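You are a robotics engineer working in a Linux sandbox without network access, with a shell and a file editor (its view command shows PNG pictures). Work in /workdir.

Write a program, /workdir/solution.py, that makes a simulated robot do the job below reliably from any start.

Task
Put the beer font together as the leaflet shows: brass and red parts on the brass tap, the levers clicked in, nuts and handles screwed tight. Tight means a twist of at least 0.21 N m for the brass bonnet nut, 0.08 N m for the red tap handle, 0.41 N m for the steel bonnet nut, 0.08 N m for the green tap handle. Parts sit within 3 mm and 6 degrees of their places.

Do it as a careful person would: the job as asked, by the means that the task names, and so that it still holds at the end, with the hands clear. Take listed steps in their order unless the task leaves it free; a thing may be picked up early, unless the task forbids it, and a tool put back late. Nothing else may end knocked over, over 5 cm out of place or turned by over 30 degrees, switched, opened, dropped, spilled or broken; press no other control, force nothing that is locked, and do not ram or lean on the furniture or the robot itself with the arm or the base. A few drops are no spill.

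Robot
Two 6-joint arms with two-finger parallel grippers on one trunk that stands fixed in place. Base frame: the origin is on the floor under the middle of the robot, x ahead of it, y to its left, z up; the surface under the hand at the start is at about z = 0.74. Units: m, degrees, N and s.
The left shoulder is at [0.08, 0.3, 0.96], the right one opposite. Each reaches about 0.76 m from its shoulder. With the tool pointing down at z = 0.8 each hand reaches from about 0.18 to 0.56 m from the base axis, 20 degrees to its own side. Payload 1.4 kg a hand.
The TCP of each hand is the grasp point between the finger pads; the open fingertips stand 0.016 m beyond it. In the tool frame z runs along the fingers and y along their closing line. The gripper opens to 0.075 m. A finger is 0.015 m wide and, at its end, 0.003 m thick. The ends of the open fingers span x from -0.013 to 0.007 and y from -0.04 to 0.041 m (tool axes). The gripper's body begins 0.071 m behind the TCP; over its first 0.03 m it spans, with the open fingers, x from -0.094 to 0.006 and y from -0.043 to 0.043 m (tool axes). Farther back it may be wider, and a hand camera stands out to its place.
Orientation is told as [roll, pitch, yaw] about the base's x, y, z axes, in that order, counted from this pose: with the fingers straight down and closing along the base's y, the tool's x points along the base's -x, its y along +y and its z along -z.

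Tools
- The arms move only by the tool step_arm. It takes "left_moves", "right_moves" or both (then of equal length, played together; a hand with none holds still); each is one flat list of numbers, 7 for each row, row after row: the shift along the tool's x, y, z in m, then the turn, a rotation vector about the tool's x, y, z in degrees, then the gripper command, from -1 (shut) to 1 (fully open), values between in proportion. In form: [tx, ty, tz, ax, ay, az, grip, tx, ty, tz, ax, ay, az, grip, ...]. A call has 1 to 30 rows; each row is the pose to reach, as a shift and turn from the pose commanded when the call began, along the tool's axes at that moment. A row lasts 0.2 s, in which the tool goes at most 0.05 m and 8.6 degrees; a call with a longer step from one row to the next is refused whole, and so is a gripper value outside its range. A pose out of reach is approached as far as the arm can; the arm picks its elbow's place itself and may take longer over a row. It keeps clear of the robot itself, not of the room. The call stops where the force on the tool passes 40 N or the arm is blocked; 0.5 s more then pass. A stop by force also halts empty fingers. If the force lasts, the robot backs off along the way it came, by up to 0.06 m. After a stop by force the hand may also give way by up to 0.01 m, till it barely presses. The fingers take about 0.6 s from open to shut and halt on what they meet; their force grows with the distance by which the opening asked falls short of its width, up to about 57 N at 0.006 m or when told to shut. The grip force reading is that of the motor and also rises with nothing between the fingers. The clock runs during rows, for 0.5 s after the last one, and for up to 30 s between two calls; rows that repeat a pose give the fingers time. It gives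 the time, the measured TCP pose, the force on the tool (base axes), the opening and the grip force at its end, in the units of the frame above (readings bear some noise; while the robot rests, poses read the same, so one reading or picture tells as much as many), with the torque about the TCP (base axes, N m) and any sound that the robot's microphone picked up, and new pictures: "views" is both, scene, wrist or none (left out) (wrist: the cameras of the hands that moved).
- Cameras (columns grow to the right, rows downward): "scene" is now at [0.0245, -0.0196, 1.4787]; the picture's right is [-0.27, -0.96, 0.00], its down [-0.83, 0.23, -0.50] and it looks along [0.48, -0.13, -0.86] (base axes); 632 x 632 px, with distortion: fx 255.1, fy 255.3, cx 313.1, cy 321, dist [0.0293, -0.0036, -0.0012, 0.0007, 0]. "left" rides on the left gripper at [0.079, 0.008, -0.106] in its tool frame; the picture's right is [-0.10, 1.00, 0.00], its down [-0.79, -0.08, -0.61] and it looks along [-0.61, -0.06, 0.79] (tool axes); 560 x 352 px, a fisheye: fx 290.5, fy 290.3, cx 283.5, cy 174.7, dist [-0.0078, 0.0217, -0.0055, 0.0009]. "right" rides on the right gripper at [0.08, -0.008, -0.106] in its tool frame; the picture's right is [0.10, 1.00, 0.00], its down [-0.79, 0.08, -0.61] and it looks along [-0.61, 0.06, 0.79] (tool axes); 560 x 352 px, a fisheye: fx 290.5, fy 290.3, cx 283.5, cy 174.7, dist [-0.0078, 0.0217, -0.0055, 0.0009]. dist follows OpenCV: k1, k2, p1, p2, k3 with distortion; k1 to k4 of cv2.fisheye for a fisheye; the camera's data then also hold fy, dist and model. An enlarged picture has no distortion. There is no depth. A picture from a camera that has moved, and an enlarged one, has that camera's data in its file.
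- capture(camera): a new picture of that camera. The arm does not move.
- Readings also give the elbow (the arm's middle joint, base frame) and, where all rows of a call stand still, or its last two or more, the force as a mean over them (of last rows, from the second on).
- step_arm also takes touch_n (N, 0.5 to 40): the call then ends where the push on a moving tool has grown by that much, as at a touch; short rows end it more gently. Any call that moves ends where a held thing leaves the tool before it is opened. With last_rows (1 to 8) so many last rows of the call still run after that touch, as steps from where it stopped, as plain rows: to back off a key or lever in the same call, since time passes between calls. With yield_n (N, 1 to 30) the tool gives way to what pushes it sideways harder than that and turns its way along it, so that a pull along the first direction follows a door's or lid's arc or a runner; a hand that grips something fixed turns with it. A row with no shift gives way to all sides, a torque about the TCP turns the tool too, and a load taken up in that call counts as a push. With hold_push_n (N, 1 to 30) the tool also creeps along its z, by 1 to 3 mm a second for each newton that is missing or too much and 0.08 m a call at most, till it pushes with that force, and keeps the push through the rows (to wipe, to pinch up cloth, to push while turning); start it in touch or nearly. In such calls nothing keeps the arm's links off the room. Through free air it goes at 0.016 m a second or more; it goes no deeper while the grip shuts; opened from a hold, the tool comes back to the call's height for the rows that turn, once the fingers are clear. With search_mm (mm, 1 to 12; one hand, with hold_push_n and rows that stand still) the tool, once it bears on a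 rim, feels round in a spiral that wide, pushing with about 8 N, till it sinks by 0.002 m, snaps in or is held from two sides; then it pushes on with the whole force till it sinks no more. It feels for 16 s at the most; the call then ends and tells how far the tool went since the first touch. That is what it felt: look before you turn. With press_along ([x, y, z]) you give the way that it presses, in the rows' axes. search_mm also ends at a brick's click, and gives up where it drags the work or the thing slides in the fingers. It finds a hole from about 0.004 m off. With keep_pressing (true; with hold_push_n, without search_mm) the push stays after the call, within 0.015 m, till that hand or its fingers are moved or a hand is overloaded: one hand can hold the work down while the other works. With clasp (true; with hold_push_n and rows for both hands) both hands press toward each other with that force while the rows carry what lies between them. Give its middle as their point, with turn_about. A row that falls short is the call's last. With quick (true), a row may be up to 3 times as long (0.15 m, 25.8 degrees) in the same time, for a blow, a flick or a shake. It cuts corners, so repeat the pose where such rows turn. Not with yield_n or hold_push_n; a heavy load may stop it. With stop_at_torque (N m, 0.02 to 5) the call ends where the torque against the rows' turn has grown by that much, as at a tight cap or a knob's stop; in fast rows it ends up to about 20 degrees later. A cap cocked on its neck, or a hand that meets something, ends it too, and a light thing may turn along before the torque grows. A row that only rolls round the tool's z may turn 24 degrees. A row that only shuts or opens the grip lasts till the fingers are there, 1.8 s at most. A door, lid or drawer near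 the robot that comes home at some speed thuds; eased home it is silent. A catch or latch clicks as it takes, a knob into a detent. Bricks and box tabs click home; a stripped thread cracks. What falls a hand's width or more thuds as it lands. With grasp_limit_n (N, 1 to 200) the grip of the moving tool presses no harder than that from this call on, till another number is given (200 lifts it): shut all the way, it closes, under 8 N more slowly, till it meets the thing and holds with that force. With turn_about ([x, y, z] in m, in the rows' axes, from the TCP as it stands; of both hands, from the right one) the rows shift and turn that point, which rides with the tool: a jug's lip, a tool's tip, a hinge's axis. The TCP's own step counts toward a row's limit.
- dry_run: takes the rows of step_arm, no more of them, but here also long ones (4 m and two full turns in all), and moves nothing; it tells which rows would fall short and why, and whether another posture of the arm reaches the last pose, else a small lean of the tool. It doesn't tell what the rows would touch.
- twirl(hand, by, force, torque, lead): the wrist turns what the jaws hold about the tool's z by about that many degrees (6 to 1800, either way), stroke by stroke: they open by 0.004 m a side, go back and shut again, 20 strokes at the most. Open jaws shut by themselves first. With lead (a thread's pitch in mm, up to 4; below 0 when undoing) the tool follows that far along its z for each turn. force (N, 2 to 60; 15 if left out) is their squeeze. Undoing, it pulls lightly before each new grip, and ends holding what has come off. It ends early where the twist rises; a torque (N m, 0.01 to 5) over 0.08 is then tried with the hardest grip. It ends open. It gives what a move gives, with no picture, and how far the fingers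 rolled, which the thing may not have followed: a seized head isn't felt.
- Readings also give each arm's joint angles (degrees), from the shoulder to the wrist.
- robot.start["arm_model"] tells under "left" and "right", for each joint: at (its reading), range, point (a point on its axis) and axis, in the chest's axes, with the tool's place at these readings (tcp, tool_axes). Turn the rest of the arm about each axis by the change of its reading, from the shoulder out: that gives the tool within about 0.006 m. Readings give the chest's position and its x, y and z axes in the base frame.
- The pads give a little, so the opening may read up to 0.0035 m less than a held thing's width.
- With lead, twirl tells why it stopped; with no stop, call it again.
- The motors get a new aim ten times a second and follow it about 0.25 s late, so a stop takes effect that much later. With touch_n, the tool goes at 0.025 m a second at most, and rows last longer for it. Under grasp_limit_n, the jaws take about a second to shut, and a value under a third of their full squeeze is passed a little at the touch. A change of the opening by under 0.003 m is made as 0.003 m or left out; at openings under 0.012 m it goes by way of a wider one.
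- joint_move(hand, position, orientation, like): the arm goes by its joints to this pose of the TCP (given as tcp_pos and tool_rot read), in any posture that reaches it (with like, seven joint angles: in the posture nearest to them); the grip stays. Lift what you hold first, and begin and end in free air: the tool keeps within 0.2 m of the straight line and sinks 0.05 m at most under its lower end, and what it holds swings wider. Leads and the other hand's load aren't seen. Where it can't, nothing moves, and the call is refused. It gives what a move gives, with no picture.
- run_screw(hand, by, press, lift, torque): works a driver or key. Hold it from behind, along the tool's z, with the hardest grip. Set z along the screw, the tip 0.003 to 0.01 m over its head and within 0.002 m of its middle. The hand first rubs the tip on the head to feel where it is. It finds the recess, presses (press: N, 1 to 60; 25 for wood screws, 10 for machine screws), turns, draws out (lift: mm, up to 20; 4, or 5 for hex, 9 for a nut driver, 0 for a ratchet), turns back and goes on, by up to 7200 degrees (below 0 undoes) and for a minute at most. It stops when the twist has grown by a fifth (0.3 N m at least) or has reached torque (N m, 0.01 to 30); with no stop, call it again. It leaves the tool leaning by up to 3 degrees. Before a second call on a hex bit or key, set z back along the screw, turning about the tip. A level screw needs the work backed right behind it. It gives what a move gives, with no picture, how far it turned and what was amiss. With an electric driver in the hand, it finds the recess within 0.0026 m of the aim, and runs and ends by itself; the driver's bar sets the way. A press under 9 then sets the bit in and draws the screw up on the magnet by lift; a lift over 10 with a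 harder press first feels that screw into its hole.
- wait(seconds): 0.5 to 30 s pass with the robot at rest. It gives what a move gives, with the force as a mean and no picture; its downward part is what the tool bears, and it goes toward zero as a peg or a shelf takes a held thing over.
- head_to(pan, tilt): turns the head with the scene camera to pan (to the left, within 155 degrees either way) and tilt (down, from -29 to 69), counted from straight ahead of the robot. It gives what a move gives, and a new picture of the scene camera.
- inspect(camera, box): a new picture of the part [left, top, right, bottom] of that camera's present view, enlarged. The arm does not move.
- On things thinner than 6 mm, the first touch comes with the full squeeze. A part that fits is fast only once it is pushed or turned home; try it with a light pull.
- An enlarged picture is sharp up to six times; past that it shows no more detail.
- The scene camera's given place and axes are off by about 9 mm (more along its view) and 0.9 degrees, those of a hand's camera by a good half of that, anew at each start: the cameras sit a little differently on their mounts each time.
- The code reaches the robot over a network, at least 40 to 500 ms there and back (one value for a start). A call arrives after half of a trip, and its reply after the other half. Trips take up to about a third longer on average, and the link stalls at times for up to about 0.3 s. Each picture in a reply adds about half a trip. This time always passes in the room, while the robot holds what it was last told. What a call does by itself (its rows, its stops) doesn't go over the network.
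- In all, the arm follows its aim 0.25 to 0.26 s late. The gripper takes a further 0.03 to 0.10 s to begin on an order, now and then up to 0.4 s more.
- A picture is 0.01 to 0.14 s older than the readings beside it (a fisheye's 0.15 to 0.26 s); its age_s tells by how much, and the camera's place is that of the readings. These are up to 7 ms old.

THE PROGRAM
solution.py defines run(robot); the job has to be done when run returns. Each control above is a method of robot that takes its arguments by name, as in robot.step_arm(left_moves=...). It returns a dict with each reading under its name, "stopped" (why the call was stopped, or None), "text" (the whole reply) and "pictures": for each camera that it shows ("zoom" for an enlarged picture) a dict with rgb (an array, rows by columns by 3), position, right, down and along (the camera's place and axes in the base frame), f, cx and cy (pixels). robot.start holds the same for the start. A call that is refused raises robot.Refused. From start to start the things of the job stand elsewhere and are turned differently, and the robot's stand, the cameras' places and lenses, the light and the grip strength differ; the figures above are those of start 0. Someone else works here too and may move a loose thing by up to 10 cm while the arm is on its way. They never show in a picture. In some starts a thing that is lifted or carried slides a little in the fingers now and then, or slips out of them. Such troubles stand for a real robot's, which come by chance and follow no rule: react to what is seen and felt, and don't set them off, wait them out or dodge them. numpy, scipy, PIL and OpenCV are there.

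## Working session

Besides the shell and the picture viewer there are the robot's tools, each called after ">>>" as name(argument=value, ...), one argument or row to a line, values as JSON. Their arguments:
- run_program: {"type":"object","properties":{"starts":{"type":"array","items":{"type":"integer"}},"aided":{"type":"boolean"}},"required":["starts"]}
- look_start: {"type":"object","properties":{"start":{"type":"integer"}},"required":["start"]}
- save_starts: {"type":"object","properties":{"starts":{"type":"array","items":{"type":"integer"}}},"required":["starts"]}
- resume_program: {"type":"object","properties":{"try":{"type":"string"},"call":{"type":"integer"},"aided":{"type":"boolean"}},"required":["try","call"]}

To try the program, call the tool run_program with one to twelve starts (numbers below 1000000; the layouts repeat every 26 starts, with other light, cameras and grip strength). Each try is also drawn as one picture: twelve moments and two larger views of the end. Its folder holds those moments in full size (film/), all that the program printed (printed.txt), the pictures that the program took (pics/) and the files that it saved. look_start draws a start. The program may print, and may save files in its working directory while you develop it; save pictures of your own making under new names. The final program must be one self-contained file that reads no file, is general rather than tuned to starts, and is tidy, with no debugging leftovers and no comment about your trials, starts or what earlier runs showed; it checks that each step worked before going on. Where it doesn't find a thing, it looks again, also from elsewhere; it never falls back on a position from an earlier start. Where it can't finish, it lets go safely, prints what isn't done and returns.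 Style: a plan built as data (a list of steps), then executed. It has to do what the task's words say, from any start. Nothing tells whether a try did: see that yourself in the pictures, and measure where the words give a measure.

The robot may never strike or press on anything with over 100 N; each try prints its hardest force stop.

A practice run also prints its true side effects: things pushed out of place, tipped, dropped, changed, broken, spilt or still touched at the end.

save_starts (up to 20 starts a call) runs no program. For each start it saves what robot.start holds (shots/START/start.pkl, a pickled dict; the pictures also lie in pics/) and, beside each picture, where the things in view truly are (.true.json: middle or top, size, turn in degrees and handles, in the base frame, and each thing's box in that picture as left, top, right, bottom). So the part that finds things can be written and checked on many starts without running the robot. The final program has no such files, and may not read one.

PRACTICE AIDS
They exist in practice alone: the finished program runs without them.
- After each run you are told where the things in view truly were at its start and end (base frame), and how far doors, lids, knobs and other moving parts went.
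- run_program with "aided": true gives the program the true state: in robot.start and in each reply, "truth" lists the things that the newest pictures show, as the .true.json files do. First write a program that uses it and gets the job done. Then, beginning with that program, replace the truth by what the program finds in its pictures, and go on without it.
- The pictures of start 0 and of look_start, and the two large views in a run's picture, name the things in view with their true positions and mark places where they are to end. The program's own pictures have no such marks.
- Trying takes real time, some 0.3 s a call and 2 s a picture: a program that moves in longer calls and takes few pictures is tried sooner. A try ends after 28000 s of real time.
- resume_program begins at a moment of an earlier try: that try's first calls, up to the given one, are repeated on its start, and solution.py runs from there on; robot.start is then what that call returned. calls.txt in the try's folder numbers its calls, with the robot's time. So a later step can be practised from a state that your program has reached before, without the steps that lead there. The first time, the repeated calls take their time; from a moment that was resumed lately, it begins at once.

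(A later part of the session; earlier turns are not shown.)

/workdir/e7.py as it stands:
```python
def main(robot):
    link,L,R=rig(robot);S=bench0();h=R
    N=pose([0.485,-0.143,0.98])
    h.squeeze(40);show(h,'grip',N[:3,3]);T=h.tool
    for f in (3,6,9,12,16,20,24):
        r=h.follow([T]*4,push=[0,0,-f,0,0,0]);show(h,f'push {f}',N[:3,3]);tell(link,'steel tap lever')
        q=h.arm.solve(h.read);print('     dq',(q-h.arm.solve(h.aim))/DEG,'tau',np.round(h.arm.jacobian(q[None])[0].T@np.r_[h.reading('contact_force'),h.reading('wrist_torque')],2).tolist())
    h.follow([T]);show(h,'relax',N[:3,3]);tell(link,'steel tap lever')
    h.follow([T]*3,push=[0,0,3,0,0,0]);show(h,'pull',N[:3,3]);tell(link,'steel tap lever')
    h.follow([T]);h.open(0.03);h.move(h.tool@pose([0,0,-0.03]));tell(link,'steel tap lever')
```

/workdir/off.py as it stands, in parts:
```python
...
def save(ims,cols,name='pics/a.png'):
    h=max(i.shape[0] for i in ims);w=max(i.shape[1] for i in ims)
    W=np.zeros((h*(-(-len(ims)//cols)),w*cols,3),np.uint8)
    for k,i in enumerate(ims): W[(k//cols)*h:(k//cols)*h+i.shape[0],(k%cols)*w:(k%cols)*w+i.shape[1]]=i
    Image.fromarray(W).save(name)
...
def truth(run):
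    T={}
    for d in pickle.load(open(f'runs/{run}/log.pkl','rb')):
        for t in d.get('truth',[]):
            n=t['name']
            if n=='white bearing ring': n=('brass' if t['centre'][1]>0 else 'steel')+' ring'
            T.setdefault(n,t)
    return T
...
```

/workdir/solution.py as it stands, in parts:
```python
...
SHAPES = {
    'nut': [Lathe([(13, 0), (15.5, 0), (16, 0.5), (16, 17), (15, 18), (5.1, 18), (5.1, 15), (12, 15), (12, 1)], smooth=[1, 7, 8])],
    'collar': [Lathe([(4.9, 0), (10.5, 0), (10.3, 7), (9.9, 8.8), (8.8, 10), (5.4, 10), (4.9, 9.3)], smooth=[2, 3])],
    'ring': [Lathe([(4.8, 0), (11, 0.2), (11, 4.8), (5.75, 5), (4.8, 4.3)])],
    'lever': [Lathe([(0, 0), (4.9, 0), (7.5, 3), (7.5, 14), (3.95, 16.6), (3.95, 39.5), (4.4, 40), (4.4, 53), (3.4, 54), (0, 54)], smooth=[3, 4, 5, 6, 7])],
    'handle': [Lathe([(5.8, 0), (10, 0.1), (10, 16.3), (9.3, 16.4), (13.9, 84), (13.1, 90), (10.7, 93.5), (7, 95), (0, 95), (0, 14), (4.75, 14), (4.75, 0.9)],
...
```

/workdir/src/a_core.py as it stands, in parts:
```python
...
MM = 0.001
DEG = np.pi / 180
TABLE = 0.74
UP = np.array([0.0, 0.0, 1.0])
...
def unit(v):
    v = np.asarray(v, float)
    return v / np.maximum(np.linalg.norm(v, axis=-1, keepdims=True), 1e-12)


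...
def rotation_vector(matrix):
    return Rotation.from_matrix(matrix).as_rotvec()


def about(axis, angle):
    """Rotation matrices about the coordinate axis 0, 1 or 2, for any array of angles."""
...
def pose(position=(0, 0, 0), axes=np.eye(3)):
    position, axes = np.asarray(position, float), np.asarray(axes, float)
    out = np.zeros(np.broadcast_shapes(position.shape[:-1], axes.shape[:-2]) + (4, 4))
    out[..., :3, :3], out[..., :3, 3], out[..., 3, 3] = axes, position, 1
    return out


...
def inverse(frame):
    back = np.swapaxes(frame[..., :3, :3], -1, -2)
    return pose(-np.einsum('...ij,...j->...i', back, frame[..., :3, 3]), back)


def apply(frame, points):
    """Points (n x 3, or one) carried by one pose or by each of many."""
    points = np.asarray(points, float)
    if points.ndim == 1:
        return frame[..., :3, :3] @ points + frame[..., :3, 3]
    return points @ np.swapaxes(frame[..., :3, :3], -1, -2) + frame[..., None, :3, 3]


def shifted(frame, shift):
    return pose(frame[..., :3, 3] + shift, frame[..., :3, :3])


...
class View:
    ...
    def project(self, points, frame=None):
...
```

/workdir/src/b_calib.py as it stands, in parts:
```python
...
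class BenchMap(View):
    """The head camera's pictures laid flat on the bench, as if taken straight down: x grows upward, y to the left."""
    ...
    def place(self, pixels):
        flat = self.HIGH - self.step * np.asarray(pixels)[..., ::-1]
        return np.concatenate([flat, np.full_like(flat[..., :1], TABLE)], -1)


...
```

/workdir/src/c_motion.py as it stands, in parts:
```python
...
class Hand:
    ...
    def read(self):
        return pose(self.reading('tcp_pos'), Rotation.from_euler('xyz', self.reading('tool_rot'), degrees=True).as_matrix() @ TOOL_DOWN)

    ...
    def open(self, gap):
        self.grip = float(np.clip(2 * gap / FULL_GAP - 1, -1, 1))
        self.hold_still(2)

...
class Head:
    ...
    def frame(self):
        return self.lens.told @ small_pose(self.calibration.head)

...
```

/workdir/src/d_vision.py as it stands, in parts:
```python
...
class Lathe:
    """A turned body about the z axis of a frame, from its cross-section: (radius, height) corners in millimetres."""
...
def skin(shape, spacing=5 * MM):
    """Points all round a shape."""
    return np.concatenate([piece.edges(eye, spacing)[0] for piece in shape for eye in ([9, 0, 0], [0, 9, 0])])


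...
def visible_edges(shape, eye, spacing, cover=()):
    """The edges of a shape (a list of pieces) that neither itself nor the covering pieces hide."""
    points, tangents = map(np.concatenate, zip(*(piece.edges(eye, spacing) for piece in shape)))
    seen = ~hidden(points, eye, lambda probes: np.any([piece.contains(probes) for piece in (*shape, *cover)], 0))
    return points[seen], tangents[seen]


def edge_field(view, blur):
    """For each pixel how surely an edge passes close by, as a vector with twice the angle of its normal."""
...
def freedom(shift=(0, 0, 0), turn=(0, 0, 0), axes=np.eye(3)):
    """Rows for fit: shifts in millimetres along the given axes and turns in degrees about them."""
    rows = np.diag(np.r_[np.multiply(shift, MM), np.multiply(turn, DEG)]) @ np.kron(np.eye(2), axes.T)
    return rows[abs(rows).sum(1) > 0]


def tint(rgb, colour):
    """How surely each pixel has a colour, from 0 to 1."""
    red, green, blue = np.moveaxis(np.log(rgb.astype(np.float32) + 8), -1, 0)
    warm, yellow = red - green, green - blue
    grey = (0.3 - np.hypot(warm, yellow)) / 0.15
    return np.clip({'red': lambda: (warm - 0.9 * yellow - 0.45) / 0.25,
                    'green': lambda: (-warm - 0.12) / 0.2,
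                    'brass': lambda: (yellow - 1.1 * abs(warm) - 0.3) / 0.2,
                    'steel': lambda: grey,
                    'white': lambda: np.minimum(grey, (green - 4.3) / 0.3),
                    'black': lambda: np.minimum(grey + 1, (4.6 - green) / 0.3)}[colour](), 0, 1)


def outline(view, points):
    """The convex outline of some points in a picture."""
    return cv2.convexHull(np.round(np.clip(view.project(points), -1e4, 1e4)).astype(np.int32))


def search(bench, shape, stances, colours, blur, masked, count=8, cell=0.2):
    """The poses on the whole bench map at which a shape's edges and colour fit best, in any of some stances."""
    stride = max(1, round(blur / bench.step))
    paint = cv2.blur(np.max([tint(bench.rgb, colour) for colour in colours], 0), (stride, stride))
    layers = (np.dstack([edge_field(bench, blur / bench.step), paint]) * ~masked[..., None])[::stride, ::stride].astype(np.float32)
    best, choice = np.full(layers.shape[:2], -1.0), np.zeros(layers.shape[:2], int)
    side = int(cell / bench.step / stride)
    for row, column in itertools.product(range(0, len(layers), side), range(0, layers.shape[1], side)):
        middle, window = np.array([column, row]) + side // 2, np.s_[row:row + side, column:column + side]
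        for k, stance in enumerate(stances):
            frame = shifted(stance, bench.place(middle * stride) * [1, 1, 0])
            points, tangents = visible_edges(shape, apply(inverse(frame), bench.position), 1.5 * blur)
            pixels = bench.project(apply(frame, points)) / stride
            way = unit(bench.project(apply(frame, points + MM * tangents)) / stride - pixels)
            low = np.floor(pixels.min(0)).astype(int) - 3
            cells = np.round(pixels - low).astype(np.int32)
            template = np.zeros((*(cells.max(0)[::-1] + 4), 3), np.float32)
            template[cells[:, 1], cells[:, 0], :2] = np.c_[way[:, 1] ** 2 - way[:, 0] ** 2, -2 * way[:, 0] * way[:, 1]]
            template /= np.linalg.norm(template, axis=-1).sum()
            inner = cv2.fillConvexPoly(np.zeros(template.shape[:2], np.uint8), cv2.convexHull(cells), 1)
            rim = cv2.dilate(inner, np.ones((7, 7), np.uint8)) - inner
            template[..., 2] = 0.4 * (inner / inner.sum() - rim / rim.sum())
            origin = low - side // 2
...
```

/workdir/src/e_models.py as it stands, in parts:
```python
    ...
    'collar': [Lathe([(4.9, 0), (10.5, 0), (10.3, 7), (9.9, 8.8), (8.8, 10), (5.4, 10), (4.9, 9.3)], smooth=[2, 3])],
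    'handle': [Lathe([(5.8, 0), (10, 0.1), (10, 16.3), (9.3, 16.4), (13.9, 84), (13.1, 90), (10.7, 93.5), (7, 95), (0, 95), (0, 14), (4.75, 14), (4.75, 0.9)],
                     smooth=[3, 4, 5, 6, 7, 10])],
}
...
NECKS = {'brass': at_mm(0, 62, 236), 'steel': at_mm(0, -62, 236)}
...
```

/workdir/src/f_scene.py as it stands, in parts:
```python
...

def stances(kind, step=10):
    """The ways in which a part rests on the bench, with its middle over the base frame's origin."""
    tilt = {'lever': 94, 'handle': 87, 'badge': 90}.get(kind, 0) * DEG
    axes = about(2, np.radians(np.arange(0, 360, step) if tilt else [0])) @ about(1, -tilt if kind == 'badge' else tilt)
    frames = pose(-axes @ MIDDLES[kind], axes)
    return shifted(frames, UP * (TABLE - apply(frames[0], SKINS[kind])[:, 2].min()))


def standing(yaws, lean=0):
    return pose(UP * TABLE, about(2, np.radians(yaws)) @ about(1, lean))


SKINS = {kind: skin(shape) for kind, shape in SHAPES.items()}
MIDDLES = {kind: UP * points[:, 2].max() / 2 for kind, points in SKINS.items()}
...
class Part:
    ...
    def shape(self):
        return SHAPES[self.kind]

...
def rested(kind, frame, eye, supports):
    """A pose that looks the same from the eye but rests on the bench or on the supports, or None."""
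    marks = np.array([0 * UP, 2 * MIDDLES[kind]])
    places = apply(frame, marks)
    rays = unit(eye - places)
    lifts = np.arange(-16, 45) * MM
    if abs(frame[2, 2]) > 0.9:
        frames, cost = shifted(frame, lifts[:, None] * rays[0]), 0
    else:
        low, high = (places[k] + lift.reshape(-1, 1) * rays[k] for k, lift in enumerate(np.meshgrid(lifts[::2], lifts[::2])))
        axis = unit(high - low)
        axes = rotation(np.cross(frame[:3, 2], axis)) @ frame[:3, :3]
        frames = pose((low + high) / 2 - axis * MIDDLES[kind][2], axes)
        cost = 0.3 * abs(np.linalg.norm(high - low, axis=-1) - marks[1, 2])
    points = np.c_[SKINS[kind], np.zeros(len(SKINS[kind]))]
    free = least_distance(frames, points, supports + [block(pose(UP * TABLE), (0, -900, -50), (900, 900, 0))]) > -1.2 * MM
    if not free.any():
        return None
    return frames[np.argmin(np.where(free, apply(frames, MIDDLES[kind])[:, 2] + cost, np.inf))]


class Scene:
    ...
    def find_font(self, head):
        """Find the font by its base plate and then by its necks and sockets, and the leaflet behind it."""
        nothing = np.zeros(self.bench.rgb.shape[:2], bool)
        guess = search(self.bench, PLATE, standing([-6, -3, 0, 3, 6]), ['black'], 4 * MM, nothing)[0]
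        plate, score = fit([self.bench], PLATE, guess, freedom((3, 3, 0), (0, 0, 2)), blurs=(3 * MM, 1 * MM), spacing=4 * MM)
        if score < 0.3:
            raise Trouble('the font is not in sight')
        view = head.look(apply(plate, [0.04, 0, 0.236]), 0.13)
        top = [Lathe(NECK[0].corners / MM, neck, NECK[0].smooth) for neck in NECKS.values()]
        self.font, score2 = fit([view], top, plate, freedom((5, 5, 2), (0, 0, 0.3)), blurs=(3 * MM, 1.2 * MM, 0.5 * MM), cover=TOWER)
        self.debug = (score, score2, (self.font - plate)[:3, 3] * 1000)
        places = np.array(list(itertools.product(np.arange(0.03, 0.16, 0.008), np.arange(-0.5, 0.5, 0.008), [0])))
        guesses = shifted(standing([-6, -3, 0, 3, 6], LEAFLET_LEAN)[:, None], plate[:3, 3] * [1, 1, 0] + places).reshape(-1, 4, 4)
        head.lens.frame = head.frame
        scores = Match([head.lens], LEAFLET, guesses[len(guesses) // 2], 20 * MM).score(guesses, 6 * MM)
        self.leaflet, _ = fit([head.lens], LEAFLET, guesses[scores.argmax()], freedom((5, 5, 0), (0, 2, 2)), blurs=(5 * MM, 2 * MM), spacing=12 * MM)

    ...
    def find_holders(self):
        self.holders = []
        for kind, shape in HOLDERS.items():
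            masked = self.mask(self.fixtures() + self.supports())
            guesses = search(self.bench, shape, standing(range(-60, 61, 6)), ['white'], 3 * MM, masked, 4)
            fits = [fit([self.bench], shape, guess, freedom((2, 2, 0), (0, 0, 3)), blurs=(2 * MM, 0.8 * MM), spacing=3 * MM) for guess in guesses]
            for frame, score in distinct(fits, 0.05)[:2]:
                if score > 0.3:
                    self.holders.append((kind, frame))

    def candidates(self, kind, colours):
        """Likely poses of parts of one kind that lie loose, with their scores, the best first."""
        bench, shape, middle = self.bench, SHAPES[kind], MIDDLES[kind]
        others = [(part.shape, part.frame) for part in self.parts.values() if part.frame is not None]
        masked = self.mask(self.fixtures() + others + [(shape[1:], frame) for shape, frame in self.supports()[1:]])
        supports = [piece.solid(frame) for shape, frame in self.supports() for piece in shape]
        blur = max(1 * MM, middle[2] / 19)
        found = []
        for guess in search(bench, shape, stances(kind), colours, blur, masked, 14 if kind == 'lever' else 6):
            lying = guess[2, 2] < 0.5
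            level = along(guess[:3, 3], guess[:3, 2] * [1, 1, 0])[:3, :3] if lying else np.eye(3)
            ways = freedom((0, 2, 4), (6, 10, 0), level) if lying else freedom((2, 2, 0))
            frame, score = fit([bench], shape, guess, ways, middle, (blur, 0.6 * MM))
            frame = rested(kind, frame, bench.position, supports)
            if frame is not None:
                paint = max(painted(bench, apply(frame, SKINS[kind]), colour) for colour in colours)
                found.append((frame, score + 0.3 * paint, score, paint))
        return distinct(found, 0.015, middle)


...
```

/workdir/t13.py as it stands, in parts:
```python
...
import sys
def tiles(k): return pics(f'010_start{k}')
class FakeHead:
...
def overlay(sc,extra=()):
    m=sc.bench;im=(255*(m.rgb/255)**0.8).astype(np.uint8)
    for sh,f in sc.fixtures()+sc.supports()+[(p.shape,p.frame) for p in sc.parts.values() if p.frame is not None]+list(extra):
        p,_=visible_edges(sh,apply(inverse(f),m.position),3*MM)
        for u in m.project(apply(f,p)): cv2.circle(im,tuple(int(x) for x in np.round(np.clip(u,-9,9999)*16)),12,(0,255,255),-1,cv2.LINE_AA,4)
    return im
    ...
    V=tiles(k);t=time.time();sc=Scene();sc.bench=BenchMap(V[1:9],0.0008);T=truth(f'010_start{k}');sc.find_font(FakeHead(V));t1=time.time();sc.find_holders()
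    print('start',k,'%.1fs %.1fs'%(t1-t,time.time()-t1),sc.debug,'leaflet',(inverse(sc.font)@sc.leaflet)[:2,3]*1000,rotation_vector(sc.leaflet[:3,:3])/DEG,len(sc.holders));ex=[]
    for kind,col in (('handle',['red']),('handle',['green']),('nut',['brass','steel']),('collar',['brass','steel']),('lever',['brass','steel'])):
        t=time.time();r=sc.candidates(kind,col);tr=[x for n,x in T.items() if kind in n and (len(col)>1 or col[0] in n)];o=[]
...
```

View /workdir/pics/a.png

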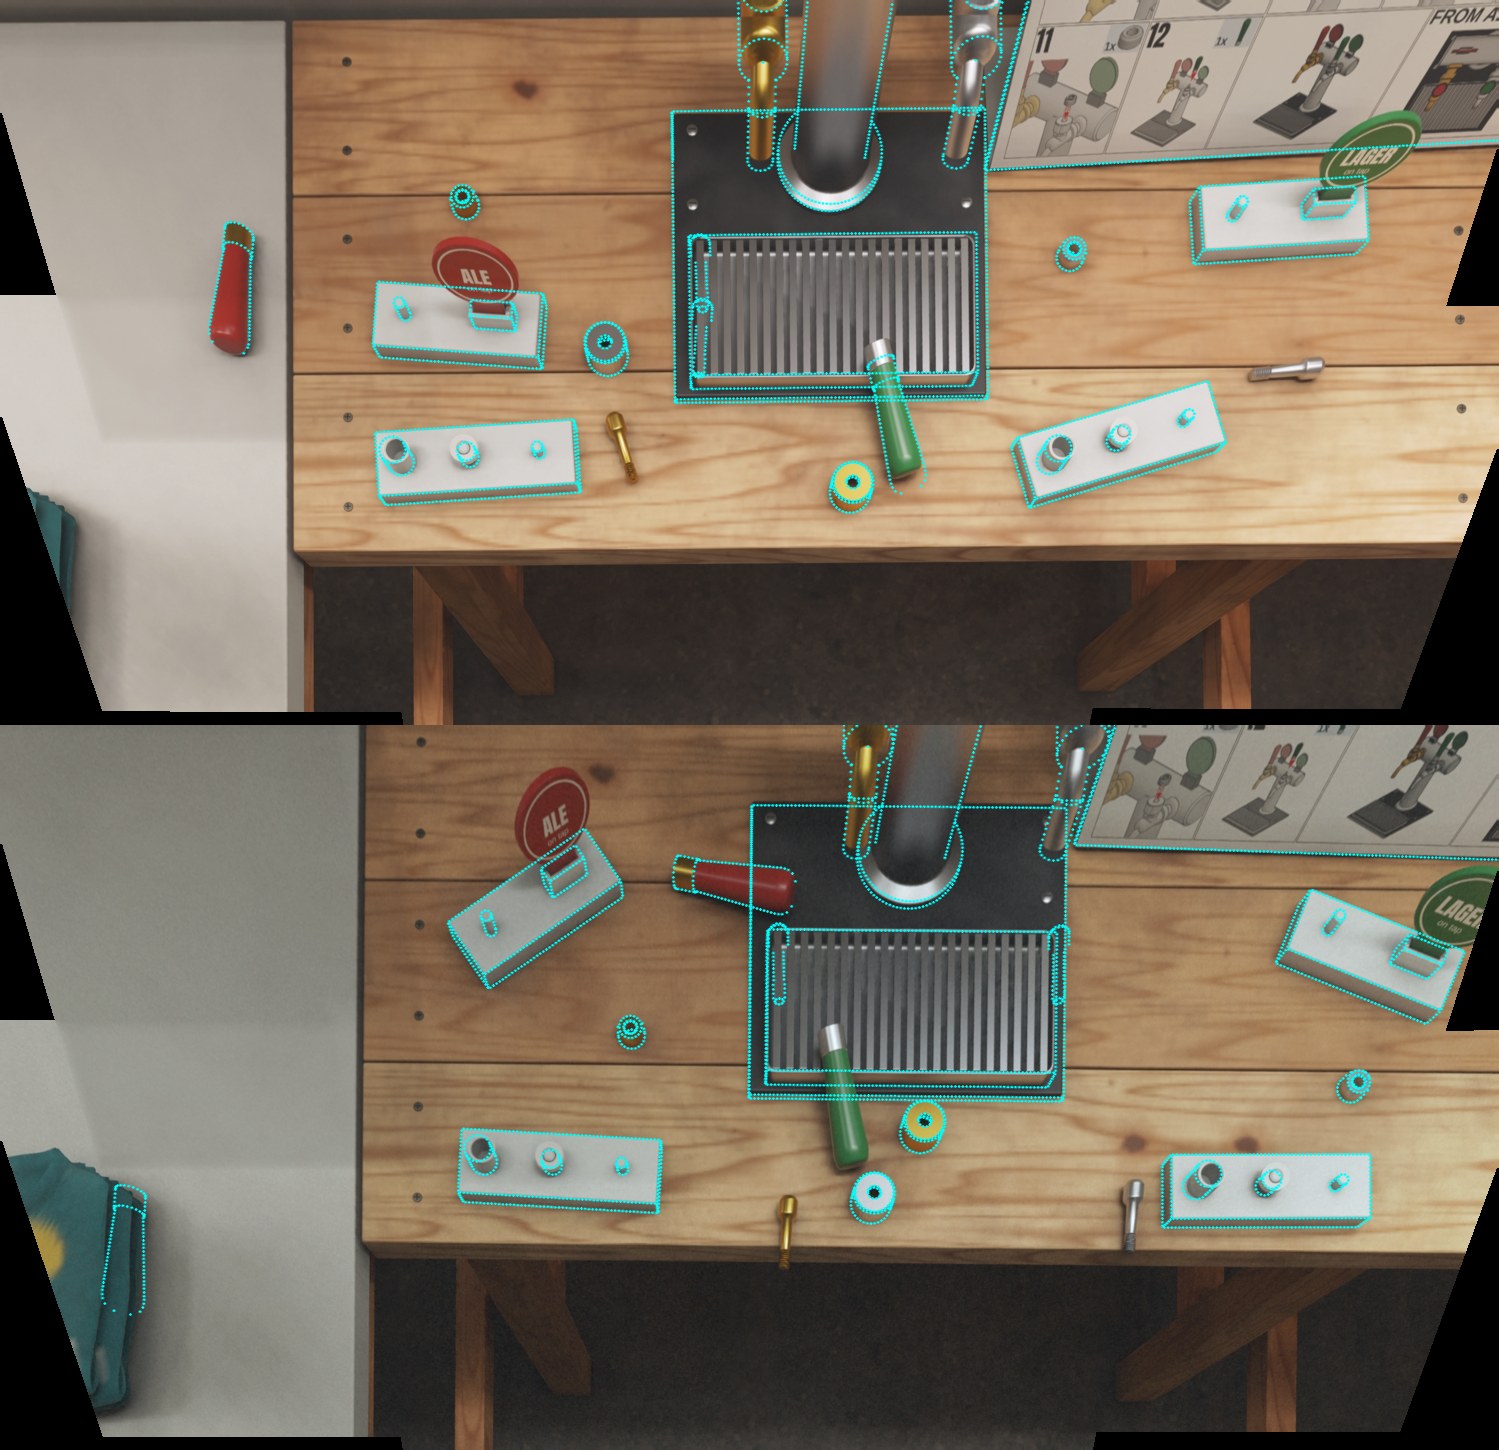

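```bash
cd /workdir && cat > t14.py <<'E'
from t13 import *
import matplotlib;matplotlib.use('Agg')
E
python3 -c "import matplotlib" 2>&1 | tail -1
cat > t14.py <<'E'
from t13 import *
ims=[];rows={}
for k in (7,8,9,10,11,12,13,14,15,30,31,32):
    V=tiles(k);m=BenchMap(V[1:9],0.0008);T=truth(f'010_start{k}');z=np.zeros(m.rgb.shape[:2],bool)
    nuts=search(m,SHAPES['nut'],stances('nut'),['brass','steel'],1.5*MM,z,2)
    tr=np.array([T[n]['centre'] for n in('brass bonnet nut','steel bonnet nut')]);d=np.array([min((P[:3,3]+[0,0,.009]-tr),key=np.linalg.norm) for P in nuts]).mean(0)
    crop=[]
    for n in('brass collar','brass bonnet nut','brass tap lever','steel collar','steel bonnet nut','steel tap lever'):
        u=m.project(np.array(T[n]['centre'])+d).astype(int);c=cv2.getRectSubPix(m.rgb.astype(np.float32),(84,84),(float(u[0]),float(u[1])))
        L=np.log(c+8);w=L[...,0]-L[...,1];y=L[...,1]-L[...,2]
        crop.append(np.concatenate([(255*(c/255)**.8),np.repeat(np.clip(128+250*(y-np.median(y)),0,255)[...,None],3,2),np.repeat(np.clip(128+250*(y-w-np.median(y-w)),0,255)[...,None],3,2)],1).astype(np.uint8))
        if n=='brass collar': print(k,'wood',np.median(w).round(2),np.median(y).round(2),'collar',w[y>np.percentile(y,96)].mean().round(2),np.percentile(y,97).round(2),end=' | ')
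    ims.append(np.concatenate(crop,1))
save(ims,1)
E
python3 t14.py
```

```text
ModuleNotFoundError: No module named 'matplotlib'
7 wood 0.36 0.42 collar 0.54 0.71 | 8 wood 0.2 0.32 collar 0.41 0.96 | 9 wood 0.37 0.36 collar 0.48 0.7 | 10 wood 0.4 0.43 collar 0.5 0.73 | 11 wood 0.4 0.43 collar 0.5 0.69 | 12 wood 0.39 0.34 collar 0.46 0.58 | 13 wood 0.37 0.36 collar 0.47 0.64 | 14 wood 0.13 0.3 collar 0.18 0.69 | 15 wood 0.26 0.38 collar 0.47 0.8 | 30 wood 0.37 0.41 collar 0.42 0.44 | 31 wood 0.31 0.36 collar 0.39 0.63 | 32 wood 0.25 0.34 collar 0.44 0.69 | 
```

View /workdir/pics/a.png

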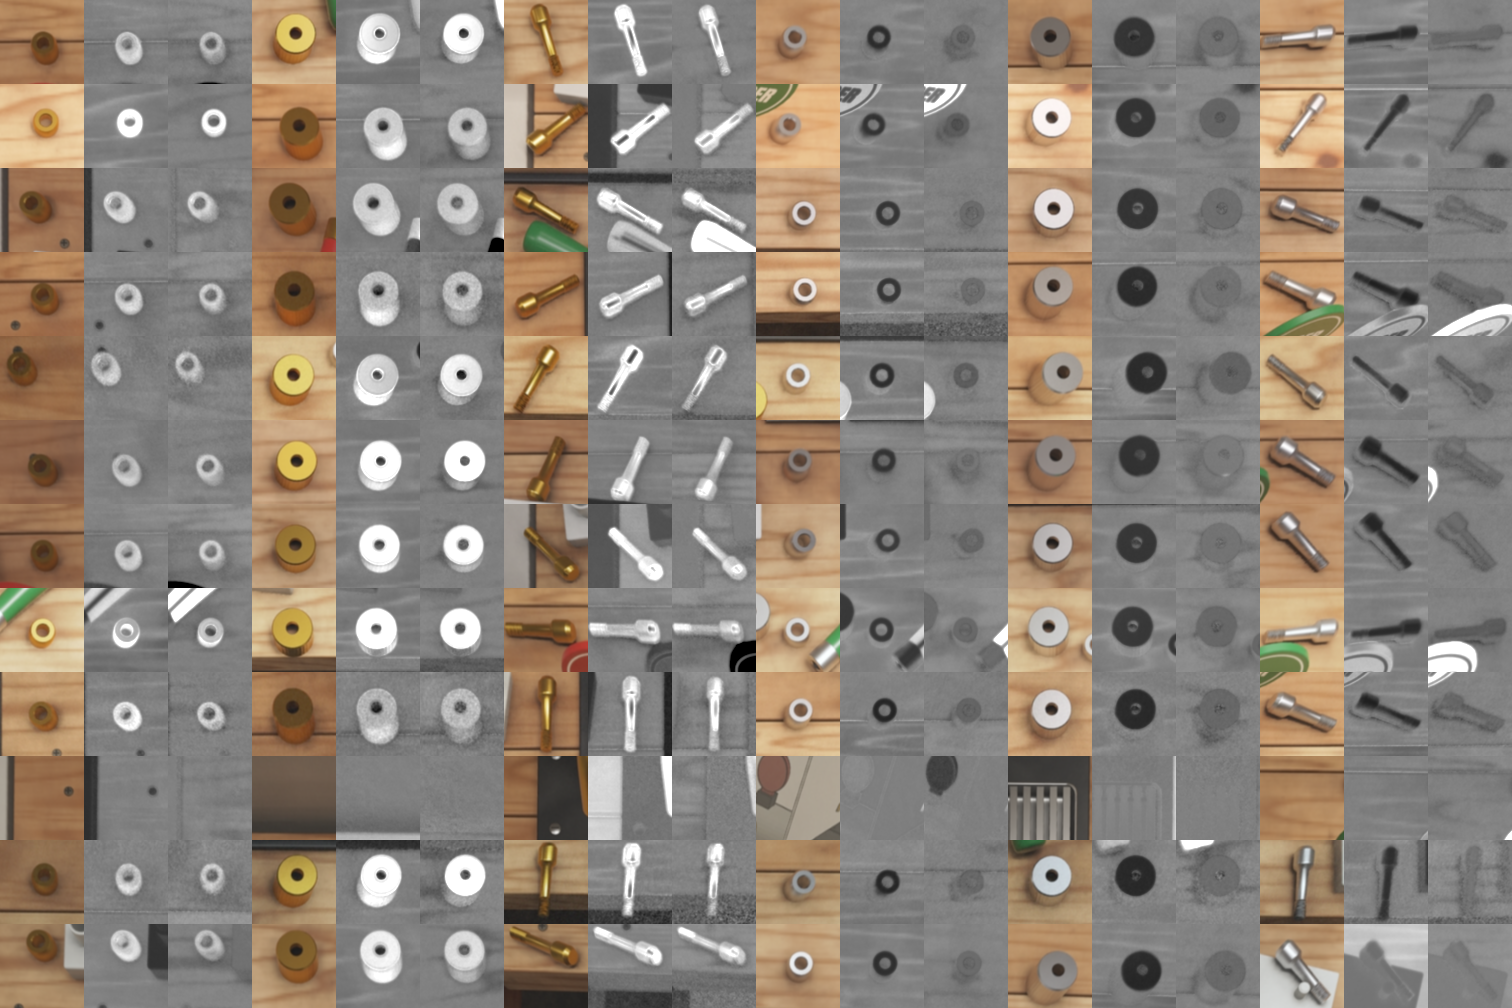

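```bash
cd /workdir && python3 - <<'E'
s=open('src/d_vision.py').read()
a=s.index('def tint(');s=s[:a]+'''def tint(rgb, colour):
    """How surely each pixel has a colour, from 0 to 1."""
    red, green, blue = np.moveaxis(np.log(rgb.astype(np.float32) + 8), -1, 0)
    warm, yellow = red - green, green - blue
    grey = (0.3 - np.hypot(warm, yellow)) / 0.15
    conditions = {'red': [(warm - 0.9 * yellow - 0.45) / 0.25],
                  'green': [(-warm - 0.1) / 0.2, (yellow - 0.1) / 0.15],
                  'brass': [(yellow - 0.5 * warm - 0.27) / 0.1, (warm + 0.05) / 0.1],
                  'steel': [grey],
                  'white': [grey, (green - 4.3) / 0.3],
                  'black': [grey + 1, (4.6 - green) / 0.3]}
    return np.clip(np.min(conditions[colour], 0), 0, 1)


def outline(view, points):
    """The convex outline of some points in a picture."""
    return cv2.convexHull(np.round(np.clip(view.project(points), -1e4, 1e4)).astype(np.int32))


def painted(view, points, colour):
    """The share of a colour within the outline of some points."""
    hull = outline(view, points)
    left, top, width, height = cv2.boundingRect(np.clip(hull, 0, view.size - 1).astype(np.int32))
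    inner = cv2.fillConvexPoly(np.zeros((height, width), np.uint8), hull - [left, top], 1)
    return float((tint(view.rgb[top:top + height, left:left + width], colour) * inner).sum() / max(inner.sum(), 1))


def template(view, shape, frame, spacing, stride):
    """Weights for the edge field and the colour that a shape shows, and the pixel at which they begin.

    Edges that run on beyond the ends of a lying shape count against it, as does its colour around it.
    """
    points, tangents = visible_edges(shape, apply(inverse(frame), view.position), spacing)
    weights = np.ones(len(points))
    if frame[2, 2] < 0.7:
        low, high = points[:, 2].min(), points[:, 2].max()
        beyond = points + UP * 0.45 * (high - low) * np.sign(points[:, 2:] - (low + high) / 2)
        straight = abs(tangents[:, 2]) > 0.7
        points, tangents = np.r_[points, beyond[straight]], np.r_[tangents, tangents[straight]]
        weights = np.r_[weights, -0.8 * ((beyond[straight, 2] < low) | (beyond[straight, 2] > high))]
    pixels = view.project(apply(frame, points)) / stride
    way = unit(view.project(apply(frame, points + MM * tangents)) / stride - pixels)
    corner = np.floor(pixels.min(0)).astype(int) - 4
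    columns, rows = np.round(pixels - corner).astype(int).T
    out = np.zeros((rows.max() + 5, columns.max() + 5, 3), np.float32)
    out[rows, columns, 2] = weights
    out[rows, columns, :2] = np.c_[way[:, 1] ** 2 - way[:, 0] ** 2, -2 * way[:, 0] * way[:, 1]] * weights[:, None] / (out[..., 2] > 0).sum()
    inner = cv2.fillConvexPoly(np.zeros(out.shape[:2], np.uint8), outline(view, apply(frame, skin(shape[:1]))) // stride - corner, 1)
    rim = cv2.dilate(inner, np.ones((7, 7), np.uint8)) - inner
    out[..., 2] = 0.6 * (inner / inner.sum() - rim / rim.sum())
    return out, corner


def search(bench, shape, stances, colour, blur, masked, count, cell=0.2):
    """The poses on the whole bench map at which a shape's edges and colour fit best, in any of some stances, and their scores."""
    stride = max(1, round(blur / bench.step))
    paint = cv2.blur(tint(bench.rgb, colour), (stride, stride))
    layers = (np.dstack([edge_field(bench, blur / bench.step), paint]) * ~masked[..., None])[::stride, ::stride].astype(np.float32)
    best, choice = np.full(layers.shape[:2], -1.0), np.zeros(layers.shape[:2], int)
    side = int(cell / bench.step / stride)
    coloured = ndimage.maximum_filter(cv2.blur(layers[..., 2], (3, 3)), side // 2) > 0.5
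    for row, column in itertools.product(range(0, len(layers), side), range(0, layers.shape[1], side)):
        middle, window = np.array([column, row]) + side // 2, np.s_[row:row + side, column:column + side]
        for k, stance in enumerate(stances if coloured[window].any() else ()):
            weights, corner = template(bench, shape, shifted(stance, bench.place(middle * stride) * [1, 1, 0]), 1.5 * blur, stride)
            patch = cv2.warpAffine(layers, np.c_[np.eye(2), side // 2 - corner], (side + weights.shape[1] - 1, side + weights.shape[0] - 1))
            scores = cv2.matchTemplate(patch, weights, cv2.TM_CCORR)[:len(best[window]), :best[window].shape[1]]
            choice[window][scores > best[window]] = k
            best[window] = np.maximum(best[window], scores)
    peaks = np.argwhere(best == ndimage.maximum_filter(best, 9))
    peaks = tuple(peaks[np.argsort(-best[tuple(peaks.T)])[:count]].T)
    return shifted(stances[choice[peaks]], bench.place(np.array(peaks[::-1]).T * stride) * [1, 1, 0]), best[peaks]
'''
open('src/d_vision.py','w').write(s)
s=open('src/e_models.py').read()
s=s.replace('''    'handle': [Lathe([(5.8, 0), (10, 0.1), (10, 16.3), (9.3, 16.4), (13.9, 84), (13.1, 90), (10.7, 93.5), (7, 95), (0, 95), (0, 14), (4.75, 14), (4.75, 0.9)],
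                     smooth=[3, 4, 5, 6, 7, 10])],''','''    'handle': [Lathe([(0, 16), (9.3, 16), (13.9, 84), (13.1, 90), (10.7, 93.5), (7, 95), (0, 95)], smooth=range(7)),
               Lathe([(5.8, 0), (10, 0.1), (10, 16.3), (0, 16.3), (0, 14), (4.75, 14), (4.75, 0.9)], smooth=[5])],''')
open('src/e_models.py','w').write(s)
s=open('src/f_scene.py').read()
a=s.index('def stances');b=s.index('def standing')
s=s[:a]+'''def stances(kind):
    """The ways in which a part may rest on the bench or lean on something, with its middle over the origin."""
    tilts = {'lever': (94, 72, 116), 'handle': (87, 72, 104), 'badge': (-90,)}.get(kind, (0,))
    axes = (about(2, np.radians(np.arange(0, 360, 12) if tilts[0] else [0]))[:, None] @ about(1, np.radians(tilts))).reshape(-1, 3, 3)
    frames = pose(-axes @ MIDDLES[kind], axes)
    return shifted(frames, UP * (TABLE - apply(frames, SKINS[kind])[..., 2:].min(1)))


'''+s[b:]
s=s.replace("['black'], 4 * MM, nothing)[0]","'black', 4 * MM, nothing, 1)[0][0]").replace("guesses = search(self.bench, shape, standing(range(-60, 61, 6)), ['white'], 3 * MM, masked, 4)","guesses, _ = search(self.bench, shape, standing(range(-60, 61, 6)), 'white', 3 * MM, masked, 4)")
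s=s.replace("def candidates(self, kind, colours)","def candidates(self, kind, colour)").replace("for guess in search(bench, shape, stances(kind), colours, blur, masked, 14 if kind == 'lever' else 6):","for guess, rough in zip(*search(bench, shape, stances(kind), colour, blur, masked, 6)):")
s=s.replace('''                paint = max(painted(bench, apply(frame, SKINS[kind]), colour) for colour in colours)
                found.append((frame, score + 0.3 * paint, score, paint))''','''                found.append((frame, (rough + score) / 2, score, painted(bench, apply(frame, SKINS[kind]), colour)))''')
s=s.replace("freedom((0, 2, 4), (6, 10, 0), level)","freedom((0, 2, 3), (4, 6, 0), level)").replace("blur = max(1 * MM, middle[2] / 19)","blur = np.clip(middle[2] / 12, 1 * MM, 2.4 * MM)")
open('src/f_scene.py','w').write(s)
s=open('t13.py').read()
a=s.index("    for kind,col in");s=s[:a]+'''    for kind in('handle','nut','collar','lever'):
      line=''
      for tap in NECKS:
        part=sc.parts[kind,tap];col=part.colour
        t=time.time();r=sc.candidates(kind,col);tr=[x for n,x in T.items() if kind in n and col in n];o=[]
        for P,s,e,p in r[:2]:
            c=apply(P,MIDDLES[kind]);x=[x for x in tr if np.linalg.norm(c[:2]-x['centre'][:2])<0.03]
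            o.append('%.2f/%.2f(%.1f)'%(s,e,p)+('*z%+dt%+d'%((c[2]-x[0]['centre'][2])*1000,np.arccos(P[2,2].clip(-1,1))/DEG-x[0]['tilt']) if x else ''))
        line+=' %.0fs %-42s|'%(time.time()-t,' '.join(o))
        if r: part.frame=r[0][0]
      print('  %-6s'%kind,line)
    ims.append(overlay(sc))
  save(ims,1,'pics/a%s.png'%sys.argv[1])
'''
open('t13.py','w').write(s)
E
export OMP_NUM_THREADS=1 OPENBLAS_NUM_THREADS=1; (python3 t13.py 7 8 9 10 11 12 > o1.txt &  python3 t13.py 13 14 15 30 31 32 > o2.txt; wait); cat o1.txt o2.txt | sed 's/0\.\([0-9][0-9]\)[0-9]\{5,\}/.\1/g; s/0\././g'
```

```text
start 7 1.9s 3.7s (.45, .39, array([ 6.11, -2.27, -4.54])) leaflet [  86.8  -334.43] [-.53 11.66  3.34] 4
  handle  3s .96/.65(.7)*z+0t+0 .73/.52(.0)      | 2s .71/.44(.0) .70/.43(.0)             |
  nut     0s .87/.58(.9)*z+0t+0 .59/.54(.0)      | 1s .77/.54(.6)*z+0t+0 .30/.16(.9)      |
  collar  0s .76/.55(.7)*z+0t+0 .42/.21(.7)      | 0s .75/.62(.4)*z+0t+0 .33/.15(.9)      |
  lever   1s .91/.57(.7)*z+0t+0 .62/.40(.0)      | 7s .75/.39(.8) .72/.37(.9)             |
start 8 1.8s 3.4s (.46, .34, array([ 4.11,  3.19, -2.73])) leaflet [  8.14 -337.22] [-.24 14.33  1.72] 4
  handle  2s .77/.56(.7) .74/.46(.7)             | 3s .92/.54(.6) .71/.45(.0)             |
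  nut     1s .83/.54(.8) .32/.18(.3)             | 1s .75/.50(.6)*z+0t+0 .30/.14(.9)      |
  collar  0s .94/.70(.9)*z+0t+0 .67/.63(.0)      | 0s .76/.63(.3) .32/.17(.9)             |
  lever   2s .74/.41(.7) .62/.42(.0)             | 8s .83/.42(.8) .67/.31(.8)             |
start 9 1.8s 3.7s (.45, .39, array([-2.  , -2.21,  4.57])) leaflet [  9.79 -335.97] [ .42 13.58 -2.93] 4
  handle  3s .95/.65(.7)*z+0t+0 .70/.43(.0)      | 3s .74/.57(.7)*z+0t+0 .70/.43(.0)      |
  nut     1s .89/.61(.8)*z+0t+0 .31/.18(.3)      | 1s .83/.56(.7)*z+0t+0 .34/.25(.5)      |
  collar  0s .84/.60(.7)*z+0t+0 .47/.25(.6)      | 0s .81/.62(.5)*z+0t+0 .43/.32(.3)      |
  lever   1s .77/.49(.7)*z+0t+0 .58/.29(.0)      | 7s .73/.36(.8) .68/.37(.9)             |
start 10 1.8s 3.0s (.59, .45, array([ 6.66, -.85, -.8 ])) leaflet [  84.94 -342.41] [-.08 13.74  .63] 4
  handle  3s .82/.61(.7)*z+1t+4 .74/.50(.0)      | 2s .72/.45(.0) .71/.43(.0)             |
  nut     1s .88/.63(.8)*z+0t+0 .55/.48(.0)      | 1s .72/.48(.6)*z+0t+0 .33/.18(.8)      |
  collar  0s .79/.54(.7)*z+0t+0 .57/.60(.0)      | 1s .69/.60(.5)*z+0t+0 .37/.18(.9)      |
  lever   2s .93/.56(.7)*z+3t-8 .61/.40(.5)      | 7s .81/.40(.8) .70/.37(.9)             |
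start 11 1.7s 3.6s (.46, .32, array([ 4.08, -6.18,  3.59])) leaflet [  92.36 -351.33] [ .19 16.11 -1.64] 4
  handle  2s .73/.50(.0) .69/.51(.7)*z+1t-1      | 2s .76/.59(.7)*z+0t+1 .47/.43(.0)      |
  nut     1s .80/.56(1.0)*z+0t+0 .56/.46(.0)      | 1s .73/.46(.6)*z+0t+0 .33/.20(.9)      |
  collar  0s .73/.52(.8)*z+0t+0 .63/.58(.0)      | 0s .76/.58(.5)*z+0t+0 .38/.26(.3)      |
  lever   3s .89/.62(.8)*z+3t-9 .60/.39(.0)      | 7s .72/.37(.8) .72/.50(.4)*z+2t-7      |
start 12 1.6s 3.2s (.57, .42, array([ 3.27, -.42,  .71])) leaflet [  9.92 -345.06] [-.01 13.23  .09] 4
  handle  2s .92/.62(.7)*z+0t-1 .74/.51(.0)      | 3s .75/.52(.7)*z+5t-6 .74/.49(.0)      |
  nut     0s .94/.64(.9)*z+0t+0 .57/.52(.0)      | 0s .75/.52(.6)*z+0t+0 .33/.20(.7)      |
  collar  0s .78/.58(.5)*z+0t+0 .39/.24(.6)      | 0s .69/.56(.4)*z+0t+0 .41/.27(.4)      |
  lever   1s .72/.40(.5)*z+1t-4 .61/.35(.0)      | 7s .77/.35(.8) .70/.39(.9)             |
start 13 1.9s 3.1s (.60, .43, array([ 5.75,  1.07, -1.14])) leaflet [  85.17 -343.99] [-.09 13.8   .67] 4
  handle  1s .82/.56(.6)*z-2t+0 .73/.50(.0)      | 3s .75/.50(.0) .73/.44(.0)             |
  nut     0s .92/.62(.9)*z+0t+0 .59/.52(.0)      | 1s .81/.52(.7)*z+0t+0 .33/.18(.9)      |
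  collar  0s .82/.63(.6)*z+0t+0 .42/.22(.6)      | 1s .70/.54(.4)*z+0t+0 .45/.32(.4)      |
  lever   1s .73/.44(.7)*z+0t+0 .56/.52(.0)      | 7s .75/.40(.9) .75/.49(.4)*z+2t-7      |
start 14 1.7s 3.9s (.60, .42, array([ .17, -3.07,  2.12])) leaflet [  72.95 -338.61] [-.47 13.48  3.29] 4
  handle  3s .79/.63(.7)*z+0t+1 .73/.52(.0)      | 3s .83/.56(.6)*z+0t+0 .75/.52(.0)      |
  nut     1s .86/.57(.9)*z+0t+0 .59/.54(.0)      | 1s .80/.54(.7)*z+0t+0 .33/.15(.7)      |
  collar  0s .92/.67(.9)*z+0t+0 .61/.58(.0)      | 0s .75/.58(.5)*z+0t+0 .36/.22(.7)      |
  lever   1s .73/.54(.8)*z+0t+1 .54/.38(.0)      | 7s .71/.32(.9) .68/.39(1.0)             |
start 15 1.7s 3.0s (.58, .43, array([1.11, .24, .34])) leaflet [  97.17 -341.73] [-.06 13.35  .48] 4
  handle  2s .72/.49(.0) .65/.36(.7)*z+0t+0      | 2s .75/.51(.7)*z+0t+0 .66/.43(.7)*z+0t+2|
  nut     0s .82/.57(.8)*z+0t+0 .32/.19(.3)      | 1s .83/.55(.7)*z+0t+0 .32/.17(.9)      |
  collar  0s .84/.60(.8)*z+0t+0 .63/.58(.0)      | 1s .74/.58(.4)*z+0t+0 .38/.29(.3)      |
  lever   2s .92/.57(.7)*z+0t+0 .50/.30(.0)*z+14t+1| 7s .74/.38(.9) .72/.29(.8)             |
start 30 1.7s 2.7s (.47, .44, array([ 1.84, -1.36, -3.84])) leaflet [  88.63 -341.41] [ .02 12.28 -.13] 4
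  handle  2s .91/.53(.6)*z+0t+0 .69/.47(.0)      | 2s .85/.49(.7)*z+1t-1 .48/.45(.0)      |
  nut     1s .84/.57(.8)*z+0t+0 .27/.15(.3)      | 1s .78/.53(.7)*z+0t+0 .38/.21(.9)      |
  collar  0s .79/.56(.8)*z+0t+0 .62/.60(.0)      | 1s .72/.60(.4)*z+0t+0 .33/.22(.5)      |
  lever   1s .73/.43(.7)*z+1t-1 .62/.39(.0)      | 7s .76/.40(.8) .74/.32(.8)             |
start 31 1.9s 3.8s (.46, .44, array([ .91, -.51,  .09])) leaflet [  96.01 -343.5 ] [ .3  13.4  -1.93] 4
  handle  2s .79/.63(.7)*z+2t+7 .47/.33(.6)      | 3s .73/.49(.0) .72/.48(.7)*z+0t+0      |
  nut     0s .94/.63(.9)*z+0t+0 .63/.56(.0)      | 1s .83/.56(.7)*z+0t+0 .32/.19(.8)      |
  collar  0s .83/.61(.7)*z+0t+0 .40/.19(.7)      | 0s .79/.62(.5)*z+0t+0 .36/.19(.5)      |
  lever   2s .77/.58(.7)*z+5t-17 .61/.38(.0)     | 7s .84/.49(.6)*z+0t-1 .74/.47(.7)      |
start 32 1.8s 3.6s (.61, .36, array([ 2.87, -3.37,  1.4 ])) leaflet [  57.97 -334.47] [ .1  12.79 -.73] 4
  handle  3s .89/.63(.8)*z+0t+1 .62/.35(.0)      | 2s .80/.50(.6)*z+1t+5 .72/.47(.0)      |
  nut     0s .95/.65(.9)*z+0t+0 .63/.55(.0)      | 1s .79/.55(.5)*z+0t+0 .35/.18(.9)      |
  collar  0s .82/.58(.8)*z+0t+0 .45/.26(.6)      | 0s .81/.64(.5)*z+0t+0 .47/.30(.8)      |
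  lever   2s .71/.40(.6)*z+0t-1 .58/.43(.0)      | 7s .76/.48(.8) .66/.28(.9)             |
```

```bash
cd /workdir && python3 - <<'E'
s=open('src/d_vision.py').read()
a=s.index('def template(');s=s[:a]+'''def templates(view, shape, frame, spacing, stride):
    """Weights for a shape's edges and colour, weights for edges that run on beyond its ends, and the pixel at which both begin."""
    points, tangents = visible_edges(shape, apply(inverse(frame), view.position), spacing)
    low, high = points[:, 2].min(), points[:, 2].max()
    beyond = points + UP * 0.45 * (high - low) * np.sign(points[:, 2:] - (low + high) / 2)
    runs_on = (frame[2, 2] < 0.7) & (abs(tangents[:, 2]) > 0.7) & ((beyond[:, 2] < low) | (beyond[:, 2] > high))
    layer = np.repeat([0, 1], [len(points), runs_on.sum()])
    points, tangents = np.r_[points, beyond[runs_on]], np.r_[tangents, tangents[runs_on]]
    pixels = view.project(apply(frame, points)) / stride
    way = unit(view.project(apply(frame, points + MM * tangents)) / stride - pixels)
    corner = np.floor(pixels.min(0)).astype(int) - 4
    columns, rows = np.round(pixels - corner).astype(int).T
    out = np.zeros((2, rows.max() + 5, columns.max() + 5, 3), np.float32)
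    out[layer, rows, columns, :2] = np.c_[way[:, 1] ** 2 - way[:, 0] ** 2, -2 * way[:, 0] * way[:, 1]]
    out /= np.linalg.norm(out[0], axis=-1).sum()
    inner = cv2.fillConvexPoly(np.zeros(out.shape[1:3], np.uint8), outline(view, apply(frame, skin(shape[:1]))) // stride - corner, 1)
    rim = cv2.dilate(inner, np.ones((7, 7), np.uint8)) - inner
    out[0, ..., 2] = 0.6 * (inner / inner.sum() - rim / rim.sum())
    return out, corner


def search(bench, shape, stances, colour, blur, masked, count, cell=0.2):
    """The poses on the whole bench map at which a shape's edges and colour fit best, in any of some stances, and their scores."""
    stride = max(1, round(blur / bench.step))
    layers = np.dstack([edge_field(bench, blur / bench.step), cv2.blur(tint(bench.rgb, colour), (stride, stride))])
    layers = (layers * ~masked[..., None])[::stride, ::stride].astype(np.float32)
    coloured = ndimage.maximum_filter(cv2.blur(layers[..., 2], (3, 3)), 25) > 0.4
    best, choice = np.zeros(coloured.shape), np.zeros(coloured.shape, int)
    side = int(cell / bench.step / stride)
    for row, column in itertools.product(range(0, len(layers), side), range(0, layers.shape[1], side)):
        middle, window = np.array([column, row]) + side // 2, np.s_[row:row + side, column:column + side]
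        for k, stance in enumerate(stances if coloured[window].any() else ()):
            weights, corner = templates(bench, shape, shifted(stance, bench.place(middle * stride) * [1, 1, 0]), 1.5 * blur, stride)
            size = np.add(best[window].shape, weights.shape[1:3]) - 1
            patch = cv2.warpAffine(layers, np.c_[np.eye(2), side // 2 - corner], size[::-1])
            itself, beyond = (cv2.matchTemplate(patch, layer, cv2.TM_CCORR) for layer in weights)
            scores = (itself - np.maximum(beyond, 0)) * coloured[window]
            choice[window][scores > best[window]] = k
            best[window] = np.maximum(best[window], scores)
    peaks = np.argwhere((best == ndimage.maximum_filter(best, 9)) & (best > 0))
    peaks = tuple(peaks[np.argsort(-best[tuple(peaks.T)])[:count]].T)
    return shifted(stances[choice[peaks]], bench.place(np.array(peaks[::-1]).T * stride) * [1, 1, 0]), best[peaks]
'''
open('src/d_vision.py','w').write(s)
s=open('src/f_scene.py').read()
s=s.replace("lifts = np.arange(-16, 45) * MM","lifts = np.arange(-36, 45) * MM")
s=s.replace('''            if frame is not None:
                found.append''','''            if frame is not None and painted(bench, apply(frame, skin(shape[:1])), colour) > 0.22:
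                found.append''')
open('src/f_scene.py','w').write(s)
s=open('t13.py').read()
s=s.replace("<0.03]","<0.04]").replace("print('start',k,'%.1fs %.1fs'%(t1-t,time.time()-t1),sc.debug,'leaflet',(inverse(sc.font)@sc.leaflet)[:2,3]*1000,rotation_vector(sc.leaflet[:3,:3])/DEG,len(sc.holders))","print(k,len(sc.holders),end='')")
s=s.replace("o.append('%.2f/%.2f(%.1f)'%(s,e,p)+('*z%+dt%+d'%((c[2]-x[0]['centre'][2])*1000,np.arccos(P[2,2].clip(-1,1))/DEG-x[0]['tilt']) if x else ''))","dz,dt=((c[2]-x[0]['centre'][2])*1000,np.arccos(P[2,2].clip(-1,1))/DEG-x[0]['tilt']) if x else (0,0);o.append('%d'%(s*100)+('*' if x else '')+('z%+dt%+d'%(dz,dt) if abs(dz)>1.5 or abs(dt)>3 else ''))")
s=s.replace("line+=' %.0fs %-42s|'%(time.time()-t,' '.join(o))","line+=' '.join(o)+', '").replace("print('  %-6s'%kind,line)","print(' |',line,end='')").replace("    ims.append(overlay(sc))","    print();ims.append(cv2.resize(overlay(sc)[:,100:],None,fx=.6,fy=.6,interpolation=cv2.INTER_AREA))").replace("save(ims,1,","save(ims,2,")
open('t13.py','w').write(s)
E
export OMP_NUM_THREADS=1 OPENBLAS_NUM_THREADS=1; time (python3 t13.py 7 8 9 10 11 12 > o1.txt &  python3 t13.py 13 14 15 30 31 32 > o2.txt; wait); cat o1.txt o2.txt
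```

```text
7 4 | 95* 32, 65*z-3t-3,  | 86* 23, 77* 30,  | 76* 41, 75* 32,  | 78* 36*, 61 60, 
8 4 | 76* 73*, 82* 40,  | 83* 32, 74* 30,  | 93* 32, 76* 32,  | 71* 31, 63 58, 
9 4 | 93* 33, 72* 58*,  | 88* 31, 83* 34,  | 84* 46, 81* 43,  | 74*, 63* 62, 
10 4 | 79* 43, 76*,  | 88* 30, 71* 32,  | 79* 42, 69* 37,  | 85* 58, 62 56*, 
11 4 | 66* 50, 74*,  | 80* 27, 72* 33,  | 72* 46, 75* 38,  | 86* 48, 68* 57, 
12 4 | 89* 39, 73* 55*,  | 93* 19, 75* 32,  | 77* 39, 69* 40,  | 70* 38*, 64* 61, 
13 4 | 72*z-2t+0 34, 72* 25*z+8t+15,  | 91* 32, 80* 33,  | 82* 41, 70* 44,  | 68* 44, 72* 60, 
14 4 | 77* 42, 82*,  | 85* 30, 80* 32,  | 91* 42, 74* 36,  | 70* 29*, 61* 57, 
15 4 | 65* 41, 74* 63*,  | 81* 31, 82* 32,  | 84* 37, 73* 38,  | 80*, 63 63*z+0t-3, 
30 4 | 81* 49, 85* 48,  | 83* 27, 78* 37,  | 79* 48, 72* 33,  | 71*z-3t+7 36, 61 60, 
31 4 | 79* 42, 71* 51,  | 93* 31, 83* 31,  | 82* 40, 78* 35,  | 67* 49, 69* 60, 
32 4 | 87* 46, 73* 67*,  | 94* 35, 78* 35,  | 82* 44, 81* 47,  | 68*, 66 59, 
real	2m51.219s
user	5m30.013s
sys	0m2.383s
```

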